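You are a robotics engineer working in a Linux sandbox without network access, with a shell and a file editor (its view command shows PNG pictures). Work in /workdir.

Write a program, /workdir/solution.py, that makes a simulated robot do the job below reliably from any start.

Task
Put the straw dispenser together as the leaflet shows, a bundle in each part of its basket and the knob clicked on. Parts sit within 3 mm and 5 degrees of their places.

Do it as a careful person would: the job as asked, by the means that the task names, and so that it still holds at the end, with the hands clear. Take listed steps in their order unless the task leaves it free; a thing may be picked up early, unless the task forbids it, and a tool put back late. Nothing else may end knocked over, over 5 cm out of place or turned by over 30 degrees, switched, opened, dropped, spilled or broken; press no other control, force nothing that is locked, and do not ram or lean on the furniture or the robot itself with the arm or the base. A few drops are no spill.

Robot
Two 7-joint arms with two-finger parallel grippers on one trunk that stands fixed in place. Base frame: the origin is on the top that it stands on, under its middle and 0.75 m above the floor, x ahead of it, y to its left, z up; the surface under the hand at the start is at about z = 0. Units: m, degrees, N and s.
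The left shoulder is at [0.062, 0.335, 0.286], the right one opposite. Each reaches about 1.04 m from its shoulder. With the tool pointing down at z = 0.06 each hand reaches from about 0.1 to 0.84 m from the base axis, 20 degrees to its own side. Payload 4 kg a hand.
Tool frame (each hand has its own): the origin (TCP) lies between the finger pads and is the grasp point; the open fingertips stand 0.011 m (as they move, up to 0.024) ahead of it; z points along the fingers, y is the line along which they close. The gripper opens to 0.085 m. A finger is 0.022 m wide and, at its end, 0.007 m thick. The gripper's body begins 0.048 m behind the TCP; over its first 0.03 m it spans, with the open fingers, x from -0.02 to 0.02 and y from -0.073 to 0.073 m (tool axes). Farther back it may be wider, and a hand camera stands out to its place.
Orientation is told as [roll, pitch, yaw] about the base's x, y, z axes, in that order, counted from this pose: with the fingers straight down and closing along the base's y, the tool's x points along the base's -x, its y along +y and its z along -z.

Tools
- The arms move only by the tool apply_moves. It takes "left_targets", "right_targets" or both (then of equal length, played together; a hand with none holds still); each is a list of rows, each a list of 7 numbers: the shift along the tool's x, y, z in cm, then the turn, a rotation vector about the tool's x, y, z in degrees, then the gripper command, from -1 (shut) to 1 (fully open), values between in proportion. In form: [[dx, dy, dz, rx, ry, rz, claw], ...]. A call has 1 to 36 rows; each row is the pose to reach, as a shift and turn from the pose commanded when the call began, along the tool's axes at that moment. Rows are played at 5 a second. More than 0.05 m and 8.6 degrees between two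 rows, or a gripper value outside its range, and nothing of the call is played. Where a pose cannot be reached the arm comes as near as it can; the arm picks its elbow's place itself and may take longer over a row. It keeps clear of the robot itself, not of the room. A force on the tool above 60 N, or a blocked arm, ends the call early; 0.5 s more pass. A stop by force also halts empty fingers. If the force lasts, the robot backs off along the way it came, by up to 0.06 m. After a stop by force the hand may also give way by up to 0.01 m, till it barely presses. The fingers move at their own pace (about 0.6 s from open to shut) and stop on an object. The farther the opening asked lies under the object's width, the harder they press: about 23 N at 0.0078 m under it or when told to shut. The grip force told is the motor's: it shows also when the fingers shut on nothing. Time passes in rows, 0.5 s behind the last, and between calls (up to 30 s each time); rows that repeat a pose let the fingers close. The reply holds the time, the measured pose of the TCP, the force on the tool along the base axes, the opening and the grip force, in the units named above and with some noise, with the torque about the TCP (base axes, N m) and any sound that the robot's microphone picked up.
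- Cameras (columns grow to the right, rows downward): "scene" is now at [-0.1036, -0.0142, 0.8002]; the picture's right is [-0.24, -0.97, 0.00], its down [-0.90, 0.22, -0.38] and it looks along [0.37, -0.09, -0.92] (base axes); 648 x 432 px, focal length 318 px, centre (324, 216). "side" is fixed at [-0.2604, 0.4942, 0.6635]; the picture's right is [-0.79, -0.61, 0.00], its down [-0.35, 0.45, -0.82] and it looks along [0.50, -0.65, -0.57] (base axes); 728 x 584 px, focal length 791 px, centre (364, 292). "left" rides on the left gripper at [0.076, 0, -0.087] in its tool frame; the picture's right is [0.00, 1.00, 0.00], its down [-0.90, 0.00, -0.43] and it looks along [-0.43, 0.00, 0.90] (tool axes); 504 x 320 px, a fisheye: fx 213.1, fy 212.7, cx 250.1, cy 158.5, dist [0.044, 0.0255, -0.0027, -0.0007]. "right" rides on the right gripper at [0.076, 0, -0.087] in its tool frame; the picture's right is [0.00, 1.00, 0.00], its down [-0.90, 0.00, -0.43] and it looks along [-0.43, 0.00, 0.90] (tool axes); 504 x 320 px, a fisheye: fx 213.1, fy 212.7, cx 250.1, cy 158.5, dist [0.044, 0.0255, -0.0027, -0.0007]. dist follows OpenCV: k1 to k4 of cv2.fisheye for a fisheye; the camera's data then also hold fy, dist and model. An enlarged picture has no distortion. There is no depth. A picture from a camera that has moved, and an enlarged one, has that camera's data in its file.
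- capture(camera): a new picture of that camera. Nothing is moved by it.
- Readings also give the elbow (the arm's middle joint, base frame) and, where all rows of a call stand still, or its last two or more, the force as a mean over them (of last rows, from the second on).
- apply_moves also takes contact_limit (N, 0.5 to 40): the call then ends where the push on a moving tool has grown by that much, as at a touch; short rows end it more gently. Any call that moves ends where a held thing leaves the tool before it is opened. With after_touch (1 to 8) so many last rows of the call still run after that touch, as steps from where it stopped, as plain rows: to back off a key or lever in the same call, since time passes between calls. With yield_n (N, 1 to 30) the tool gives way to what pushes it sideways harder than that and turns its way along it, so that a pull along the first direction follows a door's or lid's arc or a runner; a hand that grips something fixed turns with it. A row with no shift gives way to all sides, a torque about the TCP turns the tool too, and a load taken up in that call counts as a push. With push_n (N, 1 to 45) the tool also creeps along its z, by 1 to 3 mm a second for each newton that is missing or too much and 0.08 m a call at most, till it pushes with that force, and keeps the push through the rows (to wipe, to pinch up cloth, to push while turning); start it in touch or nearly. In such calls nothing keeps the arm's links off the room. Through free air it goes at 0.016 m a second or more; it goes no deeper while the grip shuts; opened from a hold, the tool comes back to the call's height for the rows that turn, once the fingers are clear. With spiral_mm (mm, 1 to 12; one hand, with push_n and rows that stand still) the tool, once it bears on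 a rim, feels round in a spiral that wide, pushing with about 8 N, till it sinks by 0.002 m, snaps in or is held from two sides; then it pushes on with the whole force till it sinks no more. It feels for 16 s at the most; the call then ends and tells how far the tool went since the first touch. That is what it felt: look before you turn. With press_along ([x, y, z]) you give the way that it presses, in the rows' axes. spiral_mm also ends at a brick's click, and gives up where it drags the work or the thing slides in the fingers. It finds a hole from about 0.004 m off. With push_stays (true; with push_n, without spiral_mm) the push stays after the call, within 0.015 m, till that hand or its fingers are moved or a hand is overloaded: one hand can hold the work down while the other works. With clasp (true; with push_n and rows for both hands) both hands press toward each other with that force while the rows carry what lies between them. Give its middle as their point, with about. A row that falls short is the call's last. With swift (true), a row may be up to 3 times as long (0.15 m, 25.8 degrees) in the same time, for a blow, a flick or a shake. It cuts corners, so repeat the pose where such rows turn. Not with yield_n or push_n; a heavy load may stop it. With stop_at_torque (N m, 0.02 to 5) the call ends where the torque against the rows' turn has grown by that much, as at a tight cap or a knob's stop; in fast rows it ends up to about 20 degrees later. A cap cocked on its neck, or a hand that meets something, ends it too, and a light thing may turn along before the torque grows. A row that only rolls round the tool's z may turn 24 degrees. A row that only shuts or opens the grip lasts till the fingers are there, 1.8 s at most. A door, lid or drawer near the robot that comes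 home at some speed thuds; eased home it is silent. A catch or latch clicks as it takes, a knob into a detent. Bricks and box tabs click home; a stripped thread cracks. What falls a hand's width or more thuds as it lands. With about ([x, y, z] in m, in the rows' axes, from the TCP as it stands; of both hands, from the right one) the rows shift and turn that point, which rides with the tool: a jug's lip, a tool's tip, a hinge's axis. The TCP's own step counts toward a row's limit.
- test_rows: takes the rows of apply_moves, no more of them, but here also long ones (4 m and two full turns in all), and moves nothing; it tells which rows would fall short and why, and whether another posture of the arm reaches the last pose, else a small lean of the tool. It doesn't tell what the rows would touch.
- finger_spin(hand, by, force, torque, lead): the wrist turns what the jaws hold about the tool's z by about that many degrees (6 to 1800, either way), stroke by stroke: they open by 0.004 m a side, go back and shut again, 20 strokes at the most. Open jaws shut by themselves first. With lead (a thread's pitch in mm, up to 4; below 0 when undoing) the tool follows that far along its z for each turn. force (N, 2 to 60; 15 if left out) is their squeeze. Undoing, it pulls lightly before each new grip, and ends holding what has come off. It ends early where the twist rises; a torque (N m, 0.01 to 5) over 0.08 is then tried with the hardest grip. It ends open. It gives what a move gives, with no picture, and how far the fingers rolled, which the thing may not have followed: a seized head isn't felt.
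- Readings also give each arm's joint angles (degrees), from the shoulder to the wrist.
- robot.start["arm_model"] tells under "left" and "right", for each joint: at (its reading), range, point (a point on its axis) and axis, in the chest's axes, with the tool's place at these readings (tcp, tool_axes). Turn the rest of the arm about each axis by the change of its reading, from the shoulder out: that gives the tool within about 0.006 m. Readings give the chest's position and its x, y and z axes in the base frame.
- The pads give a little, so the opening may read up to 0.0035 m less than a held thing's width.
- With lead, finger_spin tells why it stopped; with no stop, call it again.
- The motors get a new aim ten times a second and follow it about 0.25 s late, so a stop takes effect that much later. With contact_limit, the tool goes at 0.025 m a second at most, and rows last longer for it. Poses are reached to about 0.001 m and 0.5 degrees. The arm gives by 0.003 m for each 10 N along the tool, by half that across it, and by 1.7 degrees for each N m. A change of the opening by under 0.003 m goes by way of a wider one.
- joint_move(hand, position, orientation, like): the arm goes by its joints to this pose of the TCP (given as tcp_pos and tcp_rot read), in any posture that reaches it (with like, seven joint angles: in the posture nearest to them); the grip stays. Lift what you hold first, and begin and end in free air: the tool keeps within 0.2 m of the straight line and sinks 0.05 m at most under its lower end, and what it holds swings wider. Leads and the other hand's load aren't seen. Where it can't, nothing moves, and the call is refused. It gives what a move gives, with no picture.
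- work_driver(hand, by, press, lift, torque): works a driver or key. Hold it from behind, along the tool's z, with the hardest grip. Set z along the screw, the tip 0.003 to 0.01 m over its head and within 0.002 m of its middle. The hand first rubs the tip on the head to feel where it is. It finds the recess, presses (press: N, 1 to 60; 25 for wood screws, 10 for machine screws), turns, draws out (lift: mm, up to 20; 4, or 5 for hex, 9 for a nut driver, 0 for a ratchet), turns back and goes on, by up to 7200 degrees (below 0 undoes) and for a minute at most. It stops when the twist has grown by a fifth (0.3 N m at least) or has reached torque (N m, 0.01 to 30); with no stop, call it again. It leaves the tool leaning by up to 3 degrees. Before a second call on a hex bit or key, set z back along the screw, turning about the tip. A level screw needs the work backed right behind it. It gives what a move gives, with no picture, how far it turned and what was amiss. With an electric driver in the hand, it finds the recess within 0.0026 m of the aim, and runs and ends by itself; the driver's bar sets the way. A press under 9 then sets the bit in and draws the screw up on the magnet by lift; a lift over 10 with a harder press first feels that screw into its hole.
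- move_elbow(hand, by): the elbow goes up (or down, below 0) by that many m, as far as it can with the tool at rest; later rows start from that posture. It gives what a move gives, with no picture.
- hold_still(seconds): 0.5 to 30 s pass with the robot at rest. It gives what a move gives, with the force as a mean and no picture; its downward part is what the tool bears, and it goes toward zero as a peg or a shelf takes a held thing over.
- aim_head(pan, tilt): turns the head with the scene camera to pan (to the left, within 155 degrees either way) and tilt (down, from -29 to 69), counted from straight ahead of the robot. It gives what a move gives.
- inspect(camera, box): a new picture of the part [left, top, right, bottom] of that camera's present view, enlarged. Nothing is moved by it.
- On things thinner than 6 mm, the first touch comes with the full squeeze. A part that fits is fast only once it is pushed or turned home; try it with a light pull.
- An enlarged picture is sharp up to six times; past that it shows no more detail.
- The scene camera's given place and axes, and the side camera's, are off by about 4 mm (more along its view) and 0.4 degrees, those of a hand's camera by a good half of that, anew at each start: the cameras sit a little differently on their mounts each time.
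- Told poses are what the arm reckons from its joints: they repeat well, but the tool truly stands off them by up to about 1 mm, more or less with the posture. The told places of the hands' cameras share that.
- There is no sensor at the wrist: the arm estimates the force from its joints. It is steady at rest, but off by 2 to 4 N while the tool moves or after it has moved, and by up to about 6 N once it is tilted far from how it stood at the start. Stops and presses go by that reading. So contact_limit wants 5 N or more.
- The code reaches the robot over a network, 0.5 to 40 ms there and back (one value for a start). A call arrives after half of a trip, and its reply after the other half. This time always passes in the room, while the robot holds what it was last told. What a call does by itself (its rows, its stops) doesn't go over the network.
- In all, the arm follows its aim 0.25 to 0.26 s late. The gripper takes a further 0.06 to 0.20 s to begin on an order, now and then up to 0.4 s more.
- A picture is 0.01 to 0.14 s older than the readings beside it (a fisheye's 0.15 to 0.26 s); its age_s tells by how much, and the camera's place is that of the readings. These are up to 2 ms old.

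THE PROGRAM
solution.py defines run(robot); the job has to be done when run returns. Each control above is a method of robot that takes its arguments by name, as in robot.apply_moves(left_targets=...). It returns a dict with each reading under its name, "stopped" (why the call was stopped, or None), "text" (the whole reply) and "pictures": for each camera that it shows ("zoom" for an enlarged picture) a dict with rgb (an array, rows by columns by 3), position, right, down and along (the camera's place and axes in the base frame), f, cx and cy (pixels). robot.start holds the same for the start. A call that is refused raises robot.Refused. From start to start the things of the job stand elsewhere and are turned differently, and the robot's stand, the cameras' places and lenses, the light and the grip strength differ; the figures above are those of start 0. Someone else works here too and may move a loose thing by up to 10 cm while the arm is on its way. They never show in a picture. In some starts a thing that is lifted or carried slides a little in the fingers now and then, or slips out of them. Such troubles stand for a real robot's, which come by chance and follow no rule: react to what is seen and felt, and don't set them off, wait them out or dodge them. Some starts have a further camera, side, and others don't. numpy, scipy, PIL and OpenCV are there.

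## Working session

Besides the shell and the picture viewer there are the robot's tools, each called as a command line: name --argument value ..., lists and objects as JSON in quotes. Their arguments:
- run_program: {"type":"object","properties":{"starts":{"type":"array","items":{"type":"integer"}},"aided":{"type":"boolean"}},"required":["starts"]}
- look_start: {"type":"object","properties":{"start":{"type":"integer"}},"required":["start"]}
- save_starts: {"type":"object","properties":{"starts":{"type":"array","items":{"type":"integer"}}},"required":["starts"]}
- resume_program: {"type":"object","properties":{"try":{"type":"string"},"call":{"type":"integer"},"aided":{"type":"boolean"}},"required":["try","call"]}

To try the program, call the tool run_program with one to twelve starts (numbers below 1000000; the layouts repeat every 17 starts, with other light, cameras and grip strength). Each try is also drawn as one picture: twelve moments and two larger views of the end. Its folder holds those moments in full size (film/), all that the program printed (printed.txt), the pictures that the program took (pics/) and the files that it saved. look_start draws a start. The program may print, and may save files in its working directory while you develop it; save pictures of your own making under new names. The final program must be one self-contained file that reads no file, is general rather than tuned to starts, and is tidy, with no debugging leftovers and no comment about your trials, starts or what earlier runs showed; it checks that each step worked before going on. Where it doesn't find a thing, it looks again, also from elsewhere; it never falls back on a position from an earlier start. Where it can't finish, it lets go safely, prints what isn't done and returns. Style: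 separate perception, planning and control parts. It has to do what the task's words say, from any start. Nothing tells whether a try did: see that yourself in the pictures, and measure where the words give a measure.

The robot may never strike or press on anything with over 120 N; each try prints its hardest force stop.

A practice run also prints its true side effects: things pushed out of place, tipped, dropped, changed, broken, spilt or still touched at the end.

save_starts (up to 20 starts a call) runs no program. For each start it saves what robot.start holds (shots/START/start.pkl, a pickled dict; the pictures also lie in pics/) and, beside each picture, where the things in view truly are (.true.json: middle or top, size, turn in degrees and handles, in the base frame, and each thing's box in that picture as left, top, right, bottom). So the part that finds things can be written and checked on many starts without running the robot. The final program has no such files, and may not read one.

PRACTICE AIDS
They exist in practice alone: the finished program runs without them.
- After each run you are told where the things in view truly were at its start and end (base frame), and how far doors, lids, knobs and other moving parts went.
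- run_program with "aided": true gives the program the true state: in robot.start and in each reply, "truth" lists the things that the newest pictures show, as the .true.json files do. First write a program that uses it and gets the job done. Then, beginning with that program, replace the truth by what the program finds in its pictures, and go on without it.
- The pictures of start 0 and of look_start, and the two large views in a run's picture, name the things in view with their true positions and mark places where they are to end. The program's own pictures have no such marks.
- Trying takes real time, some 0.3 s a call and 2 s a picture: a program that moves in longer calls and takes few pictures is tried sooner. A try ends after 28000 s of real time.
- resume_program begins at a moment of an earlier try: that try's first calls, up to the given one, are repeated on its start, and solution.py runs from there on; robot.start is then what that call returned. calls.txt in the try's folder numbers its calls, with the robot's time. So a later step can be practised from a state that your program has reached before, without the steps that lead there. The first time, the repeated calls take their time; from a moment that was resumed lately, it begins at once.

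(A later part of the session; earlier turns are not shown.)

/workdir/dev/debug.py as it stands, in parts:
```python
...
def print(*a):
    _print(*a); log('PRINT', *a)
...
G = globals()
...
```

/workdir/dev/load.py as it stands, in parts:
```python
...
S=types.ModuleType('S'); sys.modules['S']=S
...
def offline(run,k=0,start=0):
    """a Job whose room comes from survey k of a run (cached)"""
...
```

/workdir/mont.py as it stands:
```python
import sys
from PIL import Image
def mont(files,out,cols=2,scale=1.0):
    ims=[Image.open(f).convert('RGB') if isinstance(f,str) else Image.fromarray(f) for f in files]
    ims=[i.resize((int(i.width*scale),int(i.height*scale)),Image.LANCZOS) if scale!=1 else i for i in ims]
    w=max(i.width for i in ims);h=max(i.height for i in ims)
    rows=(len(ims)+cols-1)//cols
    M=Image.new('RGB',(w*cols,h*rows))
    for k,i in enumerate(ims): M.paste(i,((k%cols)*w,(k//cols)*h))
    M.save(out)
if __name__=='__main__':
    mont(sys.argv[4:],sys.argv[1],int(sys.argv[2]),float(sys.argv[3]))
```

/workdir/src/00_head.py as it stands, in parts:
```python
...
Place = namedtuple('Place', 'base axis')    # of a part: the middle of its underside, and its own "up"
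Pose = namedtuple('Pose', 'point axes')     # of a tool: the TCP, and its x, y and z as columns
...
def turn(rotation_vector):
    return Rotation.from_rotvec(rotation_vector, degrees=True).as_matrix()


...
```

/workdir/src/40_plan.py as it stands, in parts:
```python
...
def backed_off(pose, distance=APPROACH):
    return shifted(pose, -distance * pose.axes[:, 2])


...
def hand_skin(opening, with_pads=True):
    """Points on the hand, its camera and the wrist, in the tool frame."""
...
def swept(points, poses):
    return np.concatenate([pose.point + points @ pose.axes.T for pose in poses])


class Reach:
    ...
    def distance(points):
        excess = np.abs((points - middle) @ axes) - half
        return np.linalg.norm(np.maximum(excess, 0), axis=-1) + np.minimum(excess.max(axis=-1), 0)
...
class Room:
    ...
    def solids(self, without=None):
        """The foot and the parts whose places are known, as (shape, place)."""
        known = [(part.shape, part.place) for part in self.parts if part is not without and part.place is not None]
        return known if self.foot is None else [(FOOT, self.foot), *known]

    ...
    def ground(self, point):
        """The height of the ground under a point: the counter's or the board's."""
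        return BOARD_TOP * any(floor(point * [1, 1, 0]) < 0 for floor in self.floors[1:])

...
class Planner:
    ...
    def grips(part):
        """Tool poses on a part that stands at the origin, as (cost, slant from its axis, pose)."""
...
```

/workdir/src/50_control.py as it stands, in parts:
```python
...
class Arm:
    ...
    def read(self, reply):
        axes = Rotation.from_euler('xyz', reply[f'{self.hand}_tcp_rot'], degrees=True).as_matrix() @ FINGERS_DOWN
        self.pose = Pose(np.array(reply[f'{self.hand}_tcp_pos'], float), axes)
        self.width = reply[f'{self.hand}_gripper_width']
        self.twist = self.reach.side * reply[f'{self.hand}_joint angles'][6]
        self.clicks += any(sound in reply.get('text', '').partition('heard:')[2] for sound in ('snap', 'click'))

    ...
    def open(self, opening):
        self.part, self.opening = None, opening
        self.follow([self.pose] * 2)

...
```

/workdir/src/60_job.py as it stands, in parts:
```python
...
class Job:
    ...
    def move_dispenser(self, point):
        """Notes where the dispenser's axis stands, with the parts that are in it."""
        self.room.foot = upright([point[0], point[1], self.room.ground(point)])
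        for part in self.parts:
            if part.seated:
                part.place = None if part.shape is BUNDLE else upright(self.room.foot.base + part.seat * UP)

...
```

```bash
cd /workdir && cat src/30_find.py; cat dev/load.py; cat tmp/t5.py; cat dev/debug.py; cat dev/show.sh
```

```text
# ---- Finding things ------------------------------------------------------------------------------------

SEARCH_STEP = 3 * MM
BOARD_TOP = 0.008


def upright(point):
    return Place(np.asarray(point, float), UP)


def flipped(shape, place):
    return Place(shape.top(place), -place.axis)


def encloses(shape, place, points, margin=2 * MM):
    """Which points lie in the cylinder round a part."""
    height = (points - place.base) @ place.axis
    radius = np.linalg.norm(np.cross(points - place.base, place.axis), axis=-1)
    return (radius < shape.radius + margin) & (height > -margin) & (height < shape.height + margin)


def colour_hint(shape, views):
    """For each cell of the counter, from 0 to 1, how well the colours suit this part: red for straws, and
    for the knob a dark spot that is bluer than the ground round it."""
    cells = level_grid(SEARCH_STEP)
    if shape is BUNDLE:
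        shares = [over_views(views, points, lambda view: view.sample(np.float32(view.red()), points))
                  for points in (cells + level * UP for level in (0.01, 0.03, 0.05, 0.09))]
        return 1.0 * ndimage.binary_dilation(np.max(shares, axis=0) > 0.45, iterations=8)
    if shape is KNOB:
        def ring(image, radius):
            """For each cell, the value that three quarters of a ring round it stay under."""
            around = [ndimage.shift(image, radius / SEARCH_STEP * heading(azimuth)[:2], order=1, mode='nearest')
                      for azimuth in range(0, 360, 30)]
            return np.sort(around, axis=0)[8]

        def dark_blue_spot(view):
            _, green, blue = cv2.split(view.sample(cv2.GaussianBlur(np.log(view.rgb + np.float32(8)), (0, 0), 1), centres))
            blueness = cv2.GaussianBlur(blue - green, (0, 0), 1.5)
            counter = np.percentile(green[view.shows(centres, above_fingers=True)], 35)
            return np.clip(blueness - ring(blueness, 0.021), -0.02, 0.1) * (ring(green, 0.009) < counter + 0.45)

        centres = cells + 0.015 * UP
        strength = ndimage.maximum_filter(over_views(views, centres, dark_blue_spot), 3)
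        return np.minimum(strength / 0.05, 1) * (strength > 0.015)
    return np.ones(cells.shape[:2])


def over_views(views, points, measure):
    """The mean of a measure over those views that show each point."""
    shown = np.array([view.shows(points, above_fingers=True) for view in views])
    return np.sum(shown * [measure(view) for view in views], axis=0) / np.maximum(shown.sum(axis=0), 1)


def resting_axes(shape, tilts, step):
    """Axes at these tilts, all round, between which the part's ends move by about a step."""
    counts = 1 + np.int32(np.pi * np.hypot(shape.height, 2 * shape.radius) * np.sin(np.radians(tilts)) / step)
    return [heading(360 * k / count, tilt) for tilt, count in zip(tilts, counts) for k in range(count)]


def sweep(shape, view, tilts, allowed, keep=40):
    """Tries a shape at rest on the allowed cells, in one view. Returns the middles and axes of the best peaks."""
    cells = level_grid(SEARCH_STEP)
    tried = allowed & view.shows(cells, margin=-0.1)
    best, middles, axes = np.full(tried.shape, -1.0), cells.copy(), np.zeros(cells.shape)
    for axis in resting_axes(shape, tilts, 9 * MM):
        raised = cells + shape.resting(axis, BOARD_TOP / 2) * UP
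        scores = np.full(tried.shape, -1.0)
        scores[tried] = likeness(shape, [view], raised[tried], np.tile(axis, (tried.sum(), 1)), 1.7 * MM, 4)
        better = scores > best
        best[better], middles[better], axes[better] = scores[better], raised[better], axis
    peaks = (best == ndimage.maximum_filter(best, 5)) & (best > 0.1)
    order = np.argsort(-best[peaks])[:keep]
    return middles[peaks][order], axes[peaks][order]


def search(shape, tilts, views, trust, wanted=1):
    """The likeliest places of a part, the best first. Trust tells for points, from 0 to 1, whether its middle may
    be there. The search widens from upright places in the first view to any tilt in any view, till it is content."""
    hint, corner = colour_hint(shape, views), np.array(WORK_AREA)[:, 0]
    allowed = hint * trust(level_grid(SEARCH_STEP, 0.012)) > 0
    stages = ((views[:1], [0], 0.45), (views[:1], tilts, 0.34), (views[1:], [0], 0.34), (views[1:], tilts, 1.0))
    found = []
    for leads, tried_tilts, enough in stages:
        for lead in leads:
            middles, axes = sweep(shape, lead, tried_tilts, allowed)
            for i in np.argsort(-likeness(shape, views, middles, axes, 2.5 * MM, 2))[:2 + 2 * wanted]:
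                start = Place(middles[i] - 0.5 * shape.height * axes[i], axes[i])
                place, score = fit(shape, views, start, np.diag([2, 2, 4]) * MM, 5 * axes_around(start.axis).T[:2],
                                   blur=2.5 * MM, finest=0.8 * MM, rounds=8)
                middle = shape.middle(place)
                weight = trust(middle) * ndimage.map_coordinates(hint, (middle[:2] - corner)[:, None] / SEARCH_STEP, order=1)[0]
                if score > 0.18 and weight > 0 and middle[2] > shape.resting(place.axis, -5 * MM):
                    found.append((score * weight, place))
        ranked, found = sorted(found, key=lambda entry: -entry[0]), []
        for score, place in ranked:
            if not any(encloses(shape, other, shape.middle(place), 8 * MM) for _, other in found):
                found.append((score, place))
        if len(found) >= wanted and found[wanted - 1][0] > enough:
            break
    return [place for _, place in found[:wanted]]


def aligned(shape, views, place):
    """The views, each shifted by the little that its told place is off, so that they agree on the part."""
    fits = (fit(shape, [view], place, 0.7 * MM * axes_around(unit(place.base - view.origin)).T[:2], blur=1.2 * MM, rounds=6)
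            for view in views)
    return [view.shifted(place.base - seen.base) for view, (seen, _) in zip(views, fits)]


def likely_turns(shape, tilts, views, middle, count=4):
    """The axes at which a squat part near this point suits the views best, each view at its own best shift."""
    axes = np.array(resting_axes(shape, [0, *tilts], 3 * MM))
    offsets = grid(*[np.arange(-6, 6.1, 1.5) * MM] * 2)
    scores = np.zeros(len(axes))
    for view in views:
        middles = middle + offsets @ axes_around(unit(middle - view.origin)).T[:2]
        scores += [likeness(shape, [view], middles, np.tile(axis, (len(middles), 1)), MM, 2).max() for axis in axes]
    chosen = []
    for axis in axes[np.argsort(-scores)]:
        if all(abs(axis @ other) < 0.94 for other in chosen):
            chosen.append(axis)
    return chosen[:count]


def pin_down(shape, tilts, views, place):
    """The exact place of a part from close views and a guess, with its likeness."""
    def loosely(start):
        swings = axes_around(start.axis).T[:2]
        start, _ = fit(shape, views, start, 3 * MM * np.eye(3), 4 * swings, blur=3 * MM, finest=MM, rounds=10)
        agreeing = aligned(shape, views, start)
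        return *fit(shape, agreeing, start, 0.6 * MM * np.eye(3), 2 * swings, blur=MM, finest=shape.detail, rounds=10), agreeing

    starts = [place]
    if shape.height < 3 * shape.radius:
        middle = shape.middle(place)
        starts += [Place(middle - 0.5 * shape.height * axis, axis) for axis in likely_turns(shape, tilts, views, middle)]
    place, score, views = max(map(loosely, starts), key=lambda entry: entry[1])
    other, other_score, _ = loosely(flipped(shape, place))
    if shape is KNOB:
        reverse = (hole_contrast(views, flipped(shape, place)), other_score) > (hole_contrast(views, place), score)
    elif shape is BUNDLE:
        reverse = place.axis[2] < 0
    else:
        reverse = other_score > score * (1 + 0.15 * place.axis[2])
    place, score = (other, other_score) if reverse else (place, score)
    if angle_between(place.axis, UP) < 8:
        stood = upright(shape.middle(place) - 0.5 * shape.height * UP)
        stood, stood_score = fit(shape, views, stood, 0.7 * MM * np.eye(3), blur=MM, finest=shape.detail, rounds=8)
        if stood_score > 0.9 * score:
            return stood, stood_score
    return place, score


def hole_contrast(views, place):
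    """How much sharper the base of a knob so placed is at the hole's rim than on the face round it. A plain
    face gives about 1, and an end that no view shows is taken as halfway to a hole."""
    outward = np.array([heading(azimuth) for azimuth in range(0, 360, 10)]) @ axes_around(place.axis).T
    points = place.base + np.arange(3.2, 8.1, 0.2)[:, None, None] * MM * outward
    ratios = []
    for view in views:
        if angle_between(unit(view.origin - place.base), -place.axis) < 78 and view.shows(place.base):
            face = view.sample(cv2.GaussianBlur(view.rgb.astype(np.float32), (0, 0), 1.2), points)
            steps = np.linalg.norm(face[3:] - face[:-3], axis=2)
            ratios.append(np.median(steps[:11].max(axis=0)) / np.median(steps[11:].max(axis=0) + 0.3))
    return np.mean(ratios) if ratios else 2.0


def line_support(views, lines, poses, blur):
    """How well the views show these straight lines when they are set down at each (x, y, yaw)."""
    lines = np.asarray(lines, float)
    along = lines[:, 1] - lines[:, 0]
    counts = np.ceil(60 * np.linalg.norm(along, axis=1) / np.linalg.norm(along, axis=1).sum()).astype(int)
    points = np.concatenate([a + (np.arange(n)[:, None] + 0.5) / n * d for (a, _), d, n in zip(lines, along, counts)])
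    tangents = np.repeat(unit(along), counts, axis=0)
    total, count = np.zeros(len(poses)), np.zeros(len(poses))
    for batch in np.array_split(np.arange(len(poses)), 1 + len(poses) // 4000):
        spins = turn(poses[batch, 2:] * UP).transpose(0, 2, 1)
        placed = np.float32(points @ spins + (poses[batch] * [1, 1, 0])[:, None])
        for view in views:
            support, seen = view.support(placed, np.float32(tangents @ spins), 'colour', blur)
            total[batch] += support.mean(axis=1)
            count[batch] += seen.mean(axis=1)
    return total / np.maximum(count, 0.9)


def find_lines(views, lines, poses):
    """The (x, y, yaw) near one of the given ones at which a rigid set of lines suits the views best."""
    leads = poses[np.argsort(-line_support(views[:1], lines, poses, 3 * MM))[:300]]
    start = leads[np.argmax(line_support(views, lines, leads, 3 * MM))]
    offset, score = climb(lambda x, blur: line_support(views, lines, start + x, blur), [3 * MM, 3 * MM, 1.0],
                          np.geomspace(3 * MM, 0.7 * MM, 8))
    return start + offset if score > 0.2 else None


def rectangle(middle, half):
    corners = np.array([[-1, -1, 0], [1, -1, 0], [1, 1, 0], [-1, 1, 0]]) * [*half, 0] + middle
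    return list(zip(corners, np.roll(corners, -1, axis=0)))


BOARD_HALF, BLOCK_HALF, BLOCK_TOP = (0.085, 0.135), (0.02, 0.078), (0.048, 0.048, 0.04)
LEAFLET_HALF_WIDTH, LEAFLET_RISE = 0.21, np.array([0.19, 0.0, 0.265])


def find_board(views):
    """The (x, y, yaw) of the board, whose block holds the bundles."""
    cells = level_grid(5 * MM, BOARD_TOP)
    wood = ndimage.binary_opening(views[0].sample(np.float32(ground_masks(views[0])[1]), cells) > 0.5, iterations=2)
    labels, count = ndimage.label(wood)
    if count == 0:
        return None
    x, y, _ = cells[labels == 1 + np.argmax(np.bincount(labels[wood] - 1))].mean(axis=0)
    near = np.arange(-0.03, 0.031, 0.005)
    lines = rectangle([0, 0, BOARD_TOP], BOARD_HALF) + rectangle(BLOCK_TOP, BLOCK_HALF)
    return find_lines(views, lines, grid(x + near, y + near, np.arange(-180, 180, 2.0)))


def find_leaflet(views):
    """The (x, y, yaw) of the middle of the leaflet's lower edge."""
    left, right = np.array([[0, LEAFLET_HALF_WIDTH, 0], [0, -LEAFLET_HALF_WIDTH, 0]])
    lines = [(left, right), (left, left + 0.6 * LEAFLET_RISE), (right, right + 0.6 * LEAFLET_RISE)]
    return find_lines(views, lines, grid(np.arange(0.22, 0.58, 0.006), np.arange(-0.3, 0.3, 0.006), np.arange(-30, 31, 2.0)))


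CLUTTER_STEP = 0.01


def clutter_heights(views, known):
    """For each cell of the counter, how high something stands there that is neither ground nor known."""
    cells = level_grid(CLUTTER_STEP)
    strange = {view: np.float32(ndimage.binary_fill_holes(~np.logical_or(*ground_masks(view)))) for view in views}
    heights, standing = np.zeros(cells.shape[:2]), ~known(cells)
    for level in np.arange(0, 0.16, 0.02):
        points = cells + level * UP
        standing &= over_views(views, points, lambda view: view.sample(strange[view], points)) > 0.7
        heights[standing] = level + 0.02
    return ndimage.grey_dilation(ndimage.grey_erosion(heights, 3), 5)


def divider_azimuth(view, rim):
    """The direction of one of the basket's three dividers, given the middle of the basket's rim."""
    walls = [[heading(a) * r + heading(a + 90) * side for r in (5 * MM, 22 * MM)]
             for a in (0, 120, 240) for side in (-0.6 * MM, 0.6 * MM)]
    poses = grid([rim[0]], [rim[1]], np.arange(0, 120, 1.0))
    scores = line_support([view], np.array(walls) + rim * UP, poses, 0.6 * MM)
    return poses[np.argmax(scores), 2], scores.max()


def find_straw_ends(view, guess):
    """The middle of an upright bundle's top, near the guess or higher, from the mouths of its seven straws."""
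    outward = np.array([heading(azimuth) for azimuth in range(0, 360, 36)])
    straws = np.array([np.zeros(3), *(5.27 * MM * heading(azimuth) for azimuth in range(0, 360, 60))])
    points, tangents = (straws[:, None] + 2.45 * MM * outward).reshape(-1, 3), np.tile(np.cross(UP, outward), (7, 1))
    toward_camera = (view.origin - guess) / (view.origin - guess)[2]

    def middles(x):
        return guess + x[:, :3] @ [[1, 0, 0], [0, 1, 0], toward_camera]

    def score(x, blur):
        spins = turn(x[:, 3:] * UP).transpose(0, 2, 1)
        return view.support(np.float32(points @ spins + middles(x)[:, None]), np.float32(tangents @ spins), 'colour', blur)[0].mean(axis=1)

    across = np.arange(-9, 9.1, 1.0) * MM
    trials = grid(across, across, [0, 0.017, 0.034], np.arange(0, 60, 10.0))
    start = trials[np.argmax(score(trials, 0.5 * MM))]
    offset, best = climb(lambda x, blur: score(start + x, blur), [0.5 * MM, 0.5 * MM, 6 * MM, 4], np.geomspace(0.5 * MM, 0.2 * MM, 8))
    return middles((start + offset)[None])[0], best


def find_held(shape, view, guess, tool):
    """The place of a part in the fingers. The pads fix it across; along them it may have slid or swung."""
    x, y, z = tool.axes.T
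    shifts = np.array([x, 0.4 * y, z]) * MM
    offsets = grid(np.arange(-6, 7, 2.0) * MM, np.arange(-8, 25, 2.0) * MM, np.arange(-30, 31, 2.0))
    swings = Rotation.from_rotvec(offsets[:, 2:] * y, degrees=True)
    middles = tool.point + swings.apply(shape.middle(guess) - tool.point) + offsets[:, :2] @ [x, z]
    axes = swings.apply(guess.axis)
    best = np.argmax(likeness(shape, [view], middles, axes, 1.2 * MM, 3))
    moved = Place(middles[best] - 0.5 * shape.height * axes[best], axes[best])
    trials = ((guess, (), 1.0), (guess, (y, 0.4 * x), 0.93), (moved, (y, 0.4 * x), 0.85))
    results = [(fit(shape, [view], start, shifts, turns, blur=1.2 * MM, finest=shape.detail), trust) for start, turns, trust in trials]
    return max(results, key=lambda entry: entry[0][1] * entry[1])[0]
import sys,glob,pickle,time,numpy as np
sys.path.insert(0,'/workdir')
from mont import mont
np.set_printoptions(precision=2,suppress=True,linewidth=170)
import types
S=types.ModuleType('S'); sys.modules['S']=S
exec(compile(''.join(open(f).read() for f in sorted(glob.glob('/workdir/src/*.py'))),'S','exec'),S.__dict__)
def survey(o):
    V=[v for v in o['views'] if v['tag']=='survey']
    return [S.View('scene',S.stitch([v for v in V if v['cam']=='scene']))]+[S.View(v['cam'],v) for v in V if v['cam']!='scene']

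import cv2
from scipy.spatial.transform import Rotation as Rot
SH=lambda:{'foot':S.FOOT,'jar':S.JAR,'basket':S.BASKET,'bundle':S.BUNDLE,'lid':S.LID,'knob':S.KNOB}
def draw(view,shape,place,col=(0,255,0),img=None,sc=1):
    img=cv2.resize(view.rgb,None,fx=sc,fy=sc,interpolation=cv2.INTER_CUBIC) if img is None else img
    P,_=shape.edges(view.origin,shape.middle(place)[None],place.axis[None])
    for u in view.pixels(P[0]): cv2.circle(img,tuple(np.int32(np.round(((u+0.5)*sc-0.5)*16))),14,col,-1,cv2.LINE_AA,4)
    return img
def crop(view,shape,place,size=400,pad=1.15,extra=(),gain=1.0):
    P,_=shape.edges(view.origin,shape.middle(place)[None],place.axis[None]); u=view.pixels(P[0])
    c=(u.min(0)+u.max(0))/2; h=np.ptp(u,axis=0).max()/2*pad; sc=size/2/h
    M=np.array([[sc,0,size/2-sc*c[0]],[0,sc,size/2-sc*c[1]]])
    img=cv2.warpAffine(np.uint8(np.clip(view.rgb*float(gain),0,255)),M,(size,size),flags=cv2.INTER_CUBIC)
    for sh,pl,col in [(shape,place,(0,255,0)),*extra]:
        P,_=sh.edges(view.origin,sh.middle(pl)[None],pl.axis[None])
        for q in view.pixels(P[0])@M[:,:2].T+M[:,2]: cv2.circle(img,tuple(np.int32(np.round(q*16))),12,col,-1,cv2.LINE_AA,4)
    return img
def tile(ims,cols,out='/workdir/tmp/a.png'):
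    ims=list(ims)
    while len(ims)%cols: ims.append(ims[0]*0)
    cv2.imwrite(out,np.vstack([np.hstack(ims[i:i+cols]) for i in range(0,len(ims),cols)])[...,::-1])

def unraw(r):
    v=S.View.__new__(S.View); v.camera=r['camera']; v.rgb=cv2.imdecode(r['jpg'],1); v.focal=r['focal']; v.centre=r['centre']
    v.origin=v.told_origin=r['origin']; v.axes=v.told_axes=r['axes']; v.edge_fields={}
    return v
def dump(run):
    D=pickle.load(open(glob.glob('/workdir/runs/%s*/dump.pkl'%run)[0],'rb'))
    for d in D: d['views']=[unraw(r) for r in d['views']]
    return D
def offline(run,k=0,start=0):
    """a Job whose room comes from survey k of a run (cached)"""
    import os
    job=S.Job(types.SimpleNamespace(start=pickle.load(open('/workdir/shots/%d/start.pkl'%start,'rb'))))
    f='/workdir/tmp/room_%s_%d.pkl'%(run,k)
    if not os.path.exists(f):
        V=[d for d in dump(run) if d['tag']=='survey'][k]['views']; job.take_stock(V)
        H=S.clutter_heights(V,S.partial(job.room.taken,margin=0.012))
        pickle.dump(dict(parts=[tuple(p.place) if p.place else None for p in job.parts],foot=tuple(job.room.foot),board=S.find_board(V),leaflet=S.find_leaflet(V),H=H),open(f,'wb'))
    o=pickle.load(open(f,'rb')); job.room.furnish(o['board'],o['leaflet']); job.room.set_clutter(o['H']); job.room.foot=S.Place(*o['foot'])
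    for p,q in zip(job.parts,o['parts']): p.place=S.Place(*q) if q else None
    job.H=o['H']; job.empty=[job.room.foot.base+0.013*S.heading(a) for a in (0,120,240)]
    return job
exec(open('/workdir/dev/load.py').read())
job=offline('015_start3',0); part=job.parts[6]; P=job.planner
for p in job.parts[:6]: p.seated=True
job.move_dispenser(job.room.foot.base)
part.place=S.Place(np.array([0.22,-0.15,0.012]),np.array([1.,0,0]))
spots=P.rests(part,job.seats(part)); print([(round(c,2),tuple(np.round(s[:2],2).tolist())) for c,s in spots])
for i,(c,slant,g) in enumerate(P.grips(part)):
    held=S.in_tool(g,S.upright([0,0,0]))
    if slant in (30,45,60,75,120):
        out=[]
        for h in S.HANDS:
            cost,pose=next(P.set_downs(h,part,held,spots),(9,None))
            out.append('%s %.2f lean %.0f'%(h,cost,S.angle_between(S.in_room(pose,held).axis,S.UP) if pose else -1))
        low=S.swept(S.hand_skin(part.width),[g])[:,2].min(); low2=S.swept(S.hand_skin(part.opening),[g])[:,2].min()
        F=np.column_stack([[0,0,-1],[0,1,0],[1,0,0]]); gc=[]
        for sp in (0,180):
            A=F@S.turn(sp*S.UP); G=S.Pose(part.place.base+A@g.point,A@g.axes)
            if G.axes[2,2]<-0.3: gc.append('grasp %.2f strain %s'%(P.grasp_cost(part,G),['%.2f'%r.strain(G) for r in P.reach.values()]))
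        print(i,'%.2f'%c,slant,'cam up' if g.axes[2,0]>0 else 'cam down','low %.1f %.1f'%(low*1000,low2*1000),out,gc)


# ---- development hooks (not part of the final file)
import pickle, time, traceback, functools
CAP = 1000; LOG = open('log.txt', 'w'); DUMP = []; T0 = time.process_time(); W0 = time.time(); COST = {}; STATE = {'truth': {}, 'time': 0, 'calls': 0}
def log(*a):
    LOG.write('%4.0f %3d %3.0f %4.0f ' % (STATE['time'], STATE['calls'], time.process_time() - T0, time.time() - W0) + ' '.join(str(x) for x in a) + '\n'); LOG.flush()
_print = print
def print(*a):
    _print(*a); log('PRINT', *a)
mm = lambda v: '[' + ' '.join('%.1f' % (x * 1000) for x in v) + ']'
NAMES = {FOOT: 'foot', JAR: 'jar', BASKET: 'basket', BUNDLE: 'bundle', LID: 'lid', KNOB: 'knob', JAR_RIM: 'rim'}
def told(shape, place):
    n = NAMES.get(shape, '?'); m = shape.middle(place); s = '%s %s tilt %.1f' % (n, mm(m), angle_between(place.axis, UP))
    T = [t for t in STATE['truth'] if t['name'].endswith('jar' if n == 'rim' else n)]
    if T:
        t = min(T, key=lambda t: np.linalg.norm(m - t['centre'])); s += ' (err %s tilt %s)' % (mm(m - t['centre']), t['tilt'])
    return s
class Spy:
    def __init__(self, robot): self.__dict__.update(r=robot, start=robot.start, Refused=robot.Refused)
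    def __getattr__(self, name):
        f = getattr(self.r, name)
        def call(**k):
            STATE['calls'] += 1
            if STATE['time'] > CAP: raise RuntimeError('debug cap')
            w = time.time()
            try: r = f(**k)
            except self.Refused as e: log('REFUSED', name, str(e)[:200]); raise
            c = COST.setdefault(name, [0, 0]); c[0] += 1; c[1] += time.time() - w
            STATE['time'] = r.get('time', STATE['time'])
            if r.get('truth'): STATE['truth'] = r['truth']
            ex = [l for l in r['text'].split('\n') if not l.startswith(('left_', 'right_', 'chest', 'head', 'time', 'left joints allow', 'right joints allow'))]
            if name == 'test_rows':
                if 'would fall short' in r['text']: log('   test', r['text'][:260].replace('\n', ' '))
            elif name in ('apply_moves', 'joint_move') and (ex or r['stopped'] or 'contact_limit' in k or name == 'joint_move'):
                h = k.get('hand') or ('left' if 'left_targets' in k else 'right')
                log('   ', name[:5], h[0], mm(r[h + '_tcp_pos']), 'F', r[h + '_contact_force'], 'w %.1f' % (r[h + '_gripper_width'] * 1000), 'q', [round(q) for q in r[h + '_joint angles']], ' '.join(ex).replace('the force on the tool changed by as much as was asked', 'touch')[:90])
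            if name == 'apply_moves':
                h = 'left' if 'left_targets' in k else 'right'; R = Reach(h)
                ax = Rotation.from_euler('xyz', r[h + '_tcp_rot'], degrees=True).as_matrix() @ FINGERS_DOWN
                off = np.array(r[h + '_elbow']) - R.shoulder - R.links(np.array(r[h + '_tcp_pos']), ax[:, 2])[0]
                if np.linalg.norm(off) > STATE.get('elbow', 0.05) + 0.03: STATE['elbow'] = np.linalg.norm(off); log('ELBOW off', h, mm(off), r[h + '_elbow'])
            return r
        return call
def raw(v): return dict(camera=v.camera, jpg=cv2.imencode('.png', v.rgb)[1], focal=v.focal, centre=v.centre, origin=v.origin, axes=v.axes)
def hook(owner, name, after):
    f = owner[name] if isinstance(owner, dict) else getattr(owner, name)
    @functools.wraps(f)
    def g(*a, **k):
        r = f(*a, **k); after(r, *a, **k); return r
    if isinstance(owner, dict): owner[name] = g
    else: setattr(owner, name, g)
G = globals()
def keep(tag, shape, views, **k): DUMP.append(dict(tag=tag, shape=NAMES.get(shape), views=[raw(v) for v in views], truth=STATE['truth'], call=STATE['calls'], **{n: tuple(v) if isinstance(v, tuple) else v for n, v in k.items()}))
def _pin(r, shape, tilts, views, place): log('pin', told(shape, r[0]), '%.2f' % r[1], len(views)); keep('pin', shape, views, guess=place, place=r[0], score=r[1])
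def _held(r, shape, view, guess, tool):
    log('held', told(shape, r[0]), '%.2f' % r[1], 'moved', mm((r[0].base - guess.base) @ tool.axes), '%.1f' % angle_between(r[0].axis, guess.axis)); keep('held', shape, [view], guess=guess, tool=tool, place=r[0], score=r[1])
def _stock(r, job, views):
    keep('survey', None, views)
    for s, p in job.room.solids(): log('survey', told(s, p), '%.2f' % likeness(s, views, s.middle(p)[None], p.axis[None], 0.8 * MM)[0])
def _plan(r, job, part, shunned):
    log('plan', part.name, r.hand, 'direct' if r.direct else 'staged', 'tilt %.0f twist %.0f slant %.0f' % (angle_between(r.grasp.axes[:, 2], -UP), job.planner.reach[r.hand].twist(r.grasp), angle_between(r.grasp.axes[:, 2], -part.place.axis)), 'cost %.2f' % job.planner.grasp_cost(part, r.grasp), 'to', mm(r.delivery.point))
_fit = fit; DEPTH = [0]
def fit(shape, views, place, *a, **k):
    import sys
    r = _fit(shape, views, place, *a, **k); who = sys._getframe(1).f_code.co_name
    if who in ('pick', 'sight_dispenser', 'check', 'dispenser_is_there') and k.get('finest') != MM:
        log(who, told(shape, r[0]), '%.2f' % r[1], 'moved', mm(r[0].base - place.base)); keep(who, shape, views, guess=place, place=r[0], score=r[1])
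    return r
hook(G, 'pin_down', _pin); hook(G, 'find_held', _held); hook(Job, 'take_stock', _stock); hook(Job, 'choose', _plan)
hook(G, 'divider_azimuth', lambda r, *a: log('dividers %.0f %.2f' % r, [(t['yaw'] + 90) % 120 for t in STATE['truth'] if t['name'].endswith('basket')]))
hook(G, 'find_straw_ends', lambda r, v, g: r[1] > 0.33 and log('ends', mm(r[0] - g), '%.2f' % r[1]))
hook(Job, 'check', lambda r, job, arm, part: log('CHECK', part.name, r))
hook(Arm, 'grip', lambda r, arm, part: log('grip', part.name, '%.1f' % (arm.width * 1000)))
def run(robot):
    try: Job(Spy(robot)).run()
    except Exception: log(traceback.format_exc()); _print(traceback.format_exc()[-700:])
    finally: pickle.dump(DUMP, open('dump.pkl', 'wb')); log('END', {k: (v[0], round(v[1])) for k, v in COST.items()})
#!/bin/sh
# brief view of logs: dev/show.sh runs/015*
for d in "$@"; do echo "== $d"; grep -E "PRINT|END|Traceback|Error|REFUSED|plan |ELBOW" $d/log.txt | cut -c1-150; done
```

```bash
cd /workdir && cat > tmp/t6.py <<'E'
exec(open('/workdir/dev/load.py').read())
job=offline('015_start3',0); part=job.parts[6]; P=job.planner; R=job.room
for p in job.parts[:6]: p.seated=True
job.move_dispenser(job.room.foot.base)
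print('foot',R.foot.base)
part.place=S.Place(np.array([0.22,-0.15,0.012]),np.array([1.,0,0]))
print('ground',R.ground(part.place.base))
for i,(c,slant,g) in enumerate(P.grips(part)):
    if slant in (30,45,60,75):
        F=np.column_stack([[0,0,-1],[0,1,0],[1,0,0]])
        for sp in (0,180):
            A=F@S.turn(sp*S.UP); G=S.Pose(part.place.base+A@g.point,A@g.axes)
            if G.axes[2,2]<-0.3:
                pts=np.concatenate([S.swept(S.hand_skin(part.opening), [S.backed_off(G, s * 0.06) for s in (0, 0.33, 0.67, 1)]),S.swept(S.hand_skin(part.width),[G])])
                print(i,slant,'camup' if G.axes[2,0]>0 else 'camdn','floors',np.array([f(pts).min() for f in R.floors])*1000,'fix',np.array([f(pts).min() for f in R.blocks+R.fixtures])*1000,'solids',np.array([s.distance(p,pts).min() for s,p in R.solids(part)])*1000)
E
python3 tmp/t6.py; grep -E "plan|pin knob|PRINT" runs/015_start3/log.txt | tail -20 | cut -c1-170
```

```text
foot [ 0.36 -0.19  0.  ]
ground 0.0
9 30 camdn floors [-23.69 108.46] fix [212.36  29.75 185.85 237.49 397.25 153.49 -34.55  54.13] solids [-5.49 -2.06 -3.   -7.04]
10 30 camdn floors [-22.19 108.65] fix [212.36  29.75 187.46 239.17 398.34 155.54 -35.73  51.53] solids [-6.75 -1.75 -3.   -5.3 ]
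11 30 camdn floors [-20.69 108.87] fix [212.36  29.75 189.07 240.88 399.45 157.59 -35.73  48.94] solids [-6.75 -1.75 -2.5  -6.05]
12 30 camdn floors [-19.19 109.11] fix [212.36  29.75 190.65 242.61 400.57 159.61 -35.73  46.34] solids [-6.5  -1.75 -2.5  -5.81]
13 30 camup floors [ -1.03 108.46] fix [212.36  29.75 185.85 237.49 397.25 153.49 -34.55  54.13] solids [-3.5  -1.75 -3.   -9.  ]
14 30 camup floors [  0.47 108.65] fix [212.36  29.75 187.46 239.17 398.34 155.54 -35.73  51.53] solids [-2.66 -1.75 -3.   -8.84]
15 30 camup floors [  1.97 108.87] fix [212.36  29.75 189.07 240.88 399.45 157.59 -35.73  48.94] solids [-1.9  -1.75 -2.5  -7.27]
16 30 camup floors [  3.47 109.11] fix [212.36  29.75 190.65 242.61 400.57 159.61 -35.73  46.34] solids [-1.   -1.75 -2.5  -8.5 ]
17 45 camdn floors [ -0.73 111.81] fix [217.48  29.75 184.47 236.67 391.83 151.62  68.42 117.01] solids [-4.1  -1.75 -2.5  -9.  ]
18 45 camdn floors [  1.39 112.4 ] fix [217.48  29.75 185.44 237.79 392.66 153.27  67.93 114.89] solids [-2.15 -1.75 -0.75 -9.75]
19 45 camdn floors [  3.51 113.02] fix [217.48  29.75 186.47 238.94 393.5  154.94  67.44 112.77] solids [-2.5  -1.75 -2.5  -8.5 ]
20 45 camdn floors [  5.64 113.68] fix [217.48  29.75 187.53 240.12 394.34 156.62  66.95 110.65] solids [-2.66 -1.75 -2.5  -9.  ]
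21 45 camup floors [ -0.73 111.81] fix [217.48  29.75 184.47 236.67 391.83 151.62  75.8  117.01] solids [19.73 -1.75 -2.5  -9.  ]
22 45 camup floors [  1.39 112.4 ] fix [217.48  29.75 185.44 237.79 392.66 153.27  75.31 114.89] solids [21.59 -1.75 -0.75 -9.75]
23 45 camup floors [  3.51 113.02] fix [217.48  29.75 186.47 238.94 393.5  154.94  74.83 112.77] solids [23.77 -1.75 -2.5  -8.5 ]
24 45 camup floors [  5.64 113.68] fix [217.48  29.75 187.53 240.12 394.34 156.62  74.34 110.65] solids [25.75 -1.75 -2.5  -9.  ]
25 60 camdn floors [  0.44 116.41] fix [225.07  29.75 176.25 230.68 386.13 149.97 109.66 204.07] solids [25.33 -1.5   2.5  -9.  ]
26 60 camdn floors [  3.04 117.41] fix [225.07  29.75 177.51 231.83 386.66 151.31 109.69 202.57] solids [27.81 -1.75  2.   -8.84]
27 60 camdn floors [  5.63 118.47] fix [225.08  29.75 178.81 233.02 387.2  152.47 109.69 201.07] solids [29.5  -1.75  2.   -8.25]
28 60 camdn floors [  8.23 119.57] fix [225.07  29.75 180.16 234.24 387.75 153.64 109.66 199.57] solids [29.5  -1.75  2.5  -9.71]
29 60 camup floors [  0.44 116.41] fix [225.07  29.75 164.34 211.1  386.13 143.25 148.71 204.07] solids [29.5  -1.25  5.75 -5.48]
30 60 camup floors [  3.04 117.41] fix [225.07  29.75 166.06 212.89 386.66 144.19 148.68 202.57] solids [29.5  -1.75  5.25 -5.03]
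31 60 camup floors [  5.63 118.47] fix [225.08  29.75 167.83 214.72 387.2  145.14 148.66 201.07] solids [29.5  -1.    4.75 -6.37]
32 60 camup floors [  8.23 119.57] fix [225.07  29.75 169.62 216.57 387.75 146.1  148.69 199.57] solids [29.5  -1.5   5.25 -5.41]
33 75 camdn floors [  2.39 121.06] fix [232.51  29.75 160.96 212.75 380.7  135.38 138.58 309.36] solids [29.5  -1.5   9.3  -6.01]
34 75 camdn floors [  5.29 122.4 ] fix [232.51  29.75 161.52 213.74 380.95 136.08 139.64 308.58] solids [29.5  -1.5   9.25 -7.08]
35 75 camdn floors [  8.19 123.8 ] fix [232.55  29.75 162.12 214.78 381.2  136.77 140.69 307.81] solids [29.5  -1.5   8.63 -7.08]
36 75 camdn floors [ 11.08 125.25] fix [232.62  29.75 162.78 215.85 381.45 137.47 141.75 307.03] solids [29.5  -1.    8.96 -6.19]
37 75 camup floors [  2.39 121.06] fix [232.51  29.75 139.05 182.14 380.7  125.11 176.51 309.36] solids [29.5  14.87 29.75 13.43]
38 75 camup floors [  5.29 122.4 ] fix [232.51  29.75 140.09 183.25 380.95 125.68 177.41 308.58] solids [29.5  15.35 29.75 13.04]
39 75 camup floors [  8.19 123.8 ] fix [232.55  29.75 141.18 184.41 381.2  126.07 178.35 307.81] solids [29.5  14.83 29.75 12.85]
40 75 camup floors [ 11.08 125.25] fix [232.62  29.75 142.33 185.61 381.45 126.42 179.33 307.03] solids [29.5  14.87 29.75 13.2 ]
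 928 511 285 1511 pin knob [426.6 369.1 9.1] tilt 86.4 (err [-16.4 305.1 -2.9] tilt 90) 0.29 2
 928 511 285 1511 PRINT knob: it is not where it was seen.
 970 538 289 1571 pin knob [441.7 61.5 13.7] tilt 90.2 (err [-1.3 -2.5 1.7] tilt 90) 0.54 2
 980 545 290 1585 pin knob [441.9 62.2 15.1] tilt 91.3 (err [-1.1 -1.8 3.1] tilt 90) 0.40 4
 999 548 303 1615 plan knob left staged tilt 44 twist 20 slant 135 cost 0.00 to [220.5 -150.0 30.1]
1016 557 303 1635 PRINT knob: the fingers did not close on the knob.
1069 589 307 1713 pin knob [445.9 68.6 13.7] tilt 91.6 (err [-1.1 -1.4 1.7] tilt 90) 0.48 2
1078 596 307 1728 pin knob [446.6 69.0 12.9] tilt 88.5 (err [-0.4 -1.0 0.9] tilt 90) 0.35 4
1099 599 322 1762 plan knob left staged tilt 35 twist 62 slant 120 cost 0.20 to [225.8 -210.0 34.2]
1137 621 323 1812 pin knob [240.7 -211.3 14.0] tilt 91.3 (err [-0.3 -0.3 2.0] tilt 90) 0.55 2
1142 627 324 1819 pin knob [241.1 -211.3 14.7] tilt 90.7 (err [0.1 -0.3 2.7] tilt 90) 0.45 4
1142 628 335 1840 plan knob left staged tilt 29 twist 62 slant 120 cost 0.00 to [227.3 -210.0 31.6]
1185 651 337 1884 pin knob [241.9 -214.2 14.3] tilt 90.8 (err [0.9 -0.2 2.3] tilt 90) 0.54 2
1191 657 337 1893 pin knob [242.0 -214.8 14.0] tilt 90.9 (err [1.0 -0.8 2.0] tilt 90) 0.41 4
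1191 658 348 1913 plan knob left staged tilt 29 twist 63 slant 120 cost 0.00 to [227.3 -210.0 31.6]
1232 680 349 1956 pin knob [243.1 -210.5 13.2] tilt 86.1 (err [3.1 0.5 1.2] tilt 90) 0.49 2
1238 686 350 1966 pin knob [240.9 -209.9 12.0] tilt 92.0 (err [0.9 1.1 -0.0] tilt 90) 0.33 4
1238 687 358 1982 plan knob left staged tilt 28 twist 64 slant 120 cost 0.00 to [227.3 -210.0 31.6]
1271 703 359 2016 PRINT knob: it could not be stood up.
1282 707 359 2028 PRINT Not done: knob
```

```bash
cd /workdir && awk '$2>=545 && $2<=562' runs/015_start3/log.txt | cut -c1-200; grep -n "knob" runs/015_start7/log.txt | cut -c1-170
```

```text
 980 545 290 1585 pin knob [441.9 62.2 15.1] tilt 91.3 (err [-1.1 -1.8 3.1] tilt 90) 0.40 4
 999 547 303 1615     joint r [250.0 -580.0 399.7] F [0.3, 1.2, 0.0] w 14.9 q [-55, 0, -2, 90, 0, 90, 22] 
 999 548 303 1615 plan knob left staged tilt 44 twist 20 slant 135 cost 0.00 to [220.5 -150.0 30.1]
1007 551 303 1625 pick knob [440.2 63.4 14.0] tilt 91.3 (err [-2.8 -0.6 2.0] tilt 90) 0.59 moved [-1.7 1.2 -1.1]
1012 553 303 1630     apply l [422.1 56.7 33.4] F [-1.7, -0.9, 1.5] w 41.9 q [37, 59, -42, 117, 93, 78, 16] 
1016 557 303 1635 PRINT knob: the fingers did not close on the knob.
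1026 561 303 1647     joint l [269.5 499.9 400.8] F [-0.3, 0.7, 0.0] w 14.9 q [-38, -6, 1, 95, 0, 91, 57] 
13:  66  36  28  139 survey knob [387.8 336.1 14.4] tilt 98.2 (err [22.8 139.1 2.4] tilt 90) 0.35
115: 425 262  52  666 pin knob [389.8 333.5 8.2] tilt 87.9 (err [24.8 136.5 -3.8] tilt 90) 0.37 2
116: 430 268  52  674 pin knob [389.9 335.0 8.6] tilt 93.5 (err [24.9 138.0 -3.4] tilt 90) 0.29 4
117: 430 268  52  674 PRINT knob: it is not where it was seen.
124: 474 291  57  743 survey knob [364.8 196.9 9.2] tilt 86.6 (err [-0.2 -0.1 -2.8] tilt 90) 0.34
126: 484 297  58  758 pin knob [364.2 195.8 12.3] tilt 92.2 (err [-0.8 -1.2 0.3] tilt 90) 0.54 2
127: 490 303  59  769 pin knob [364.3 195.7 12.2] tilt 93.2 (err [-0.7 -1.3 0.2] tilt 90) 0.40 4
128: 490 304  66  785 plan knob right staged tilt 27 twist -76 slant 120 cost 0.51 to [156.3 -169.0 31.6]
129: 504 306  66  792 pick knob [364.2 195.4 12.2] tilt 93.2 (err [-0.8 -1.6 0.2] tilt 90) 0.29 moved [-0.1 -0.3 -0.1]
131: 513 312  66  803 grip knob 23.9
132: 519 316  67  818 held knob [330.5 -89.5 47.6] tilt 86.8 (err [-0.5 1.5 1.6] tilt 87) 0.69 moved [0.1 -0.2 -1.0] 3.5
135: 543 329  68  855 pin knob [328.9 -90.1 12.1] tilt 90.0 (err [-1.1 0.9 0.1] tilt 90) 0.70 2
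136: 548 335  69  864 pin knob [328.9 -90.2 12.3] tilt 90.1 (err [-1.1 0.8 0.3] tilt 90) 0.57 4
138: 567 338  81  896 plan knob right staged tilt 33 twist -126 slant 60 cost 0.25 to [159.2 -194.0 30.1]
139: 574 341  81  907 pick knob [330.2 -91.4 11.2] tilt 90.1 (err [0.2 -0.4 -0.8] tilt 90) 0.59 moved [1.3 -1.3 -1.2]
141: 583 347  81  918 grip knob 23.5
142: 591 351  83  938 held knob [329.4 -88.6 48.0] tilt 15.2 (err [-0.6 -0.6 0.0] tilt 16) 0.68 moved [1.1 -0.4 -1.2] 0.0
145: 617 364  83  979 pin knob [326.5 -85.4 12.7] tilt 0.0 (err [-0.5 0.6 0.7] tilt 0) 0.61 2
146: 617 365  84  981 plan knob left direct tilt 0 twist 77 slant 0 cost 0.00 to [289.9 -215.0 179.6]
147: 625 368  84  991 pick knob [326.8 -86.5 12.7] tilt 0.0 (err [-0.2 -0.5 0.7] tilt 0) 0.76 moved [0.3 -1.1 0.0]
149: 634 374  84 1003 grip knob 23.5
151: 638 379  84 1015 held knob [348.2 -165.7 173.7] tilt 0.4 (err [-0.8 0.3 0.7] tilt 0) 0.71 moved [-0.2 0.1 0.6] 0.0
153: 641 383  85 1023 held knob [289.8 -215.4 195.1] tilt 0.3 (err [-1.2 0.6 0.1] tilt 0) 0.75 moved [0.1 0.1 -0.4] 0.0
155: 654 395  85 1048 pin knob [289.8 -216.3 164.3] tilt 0.0 (err [-1.2 -0.3 0.3] tilt 0) 0.64 2
156: 654 395  85 1048 CHECK knob True
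```

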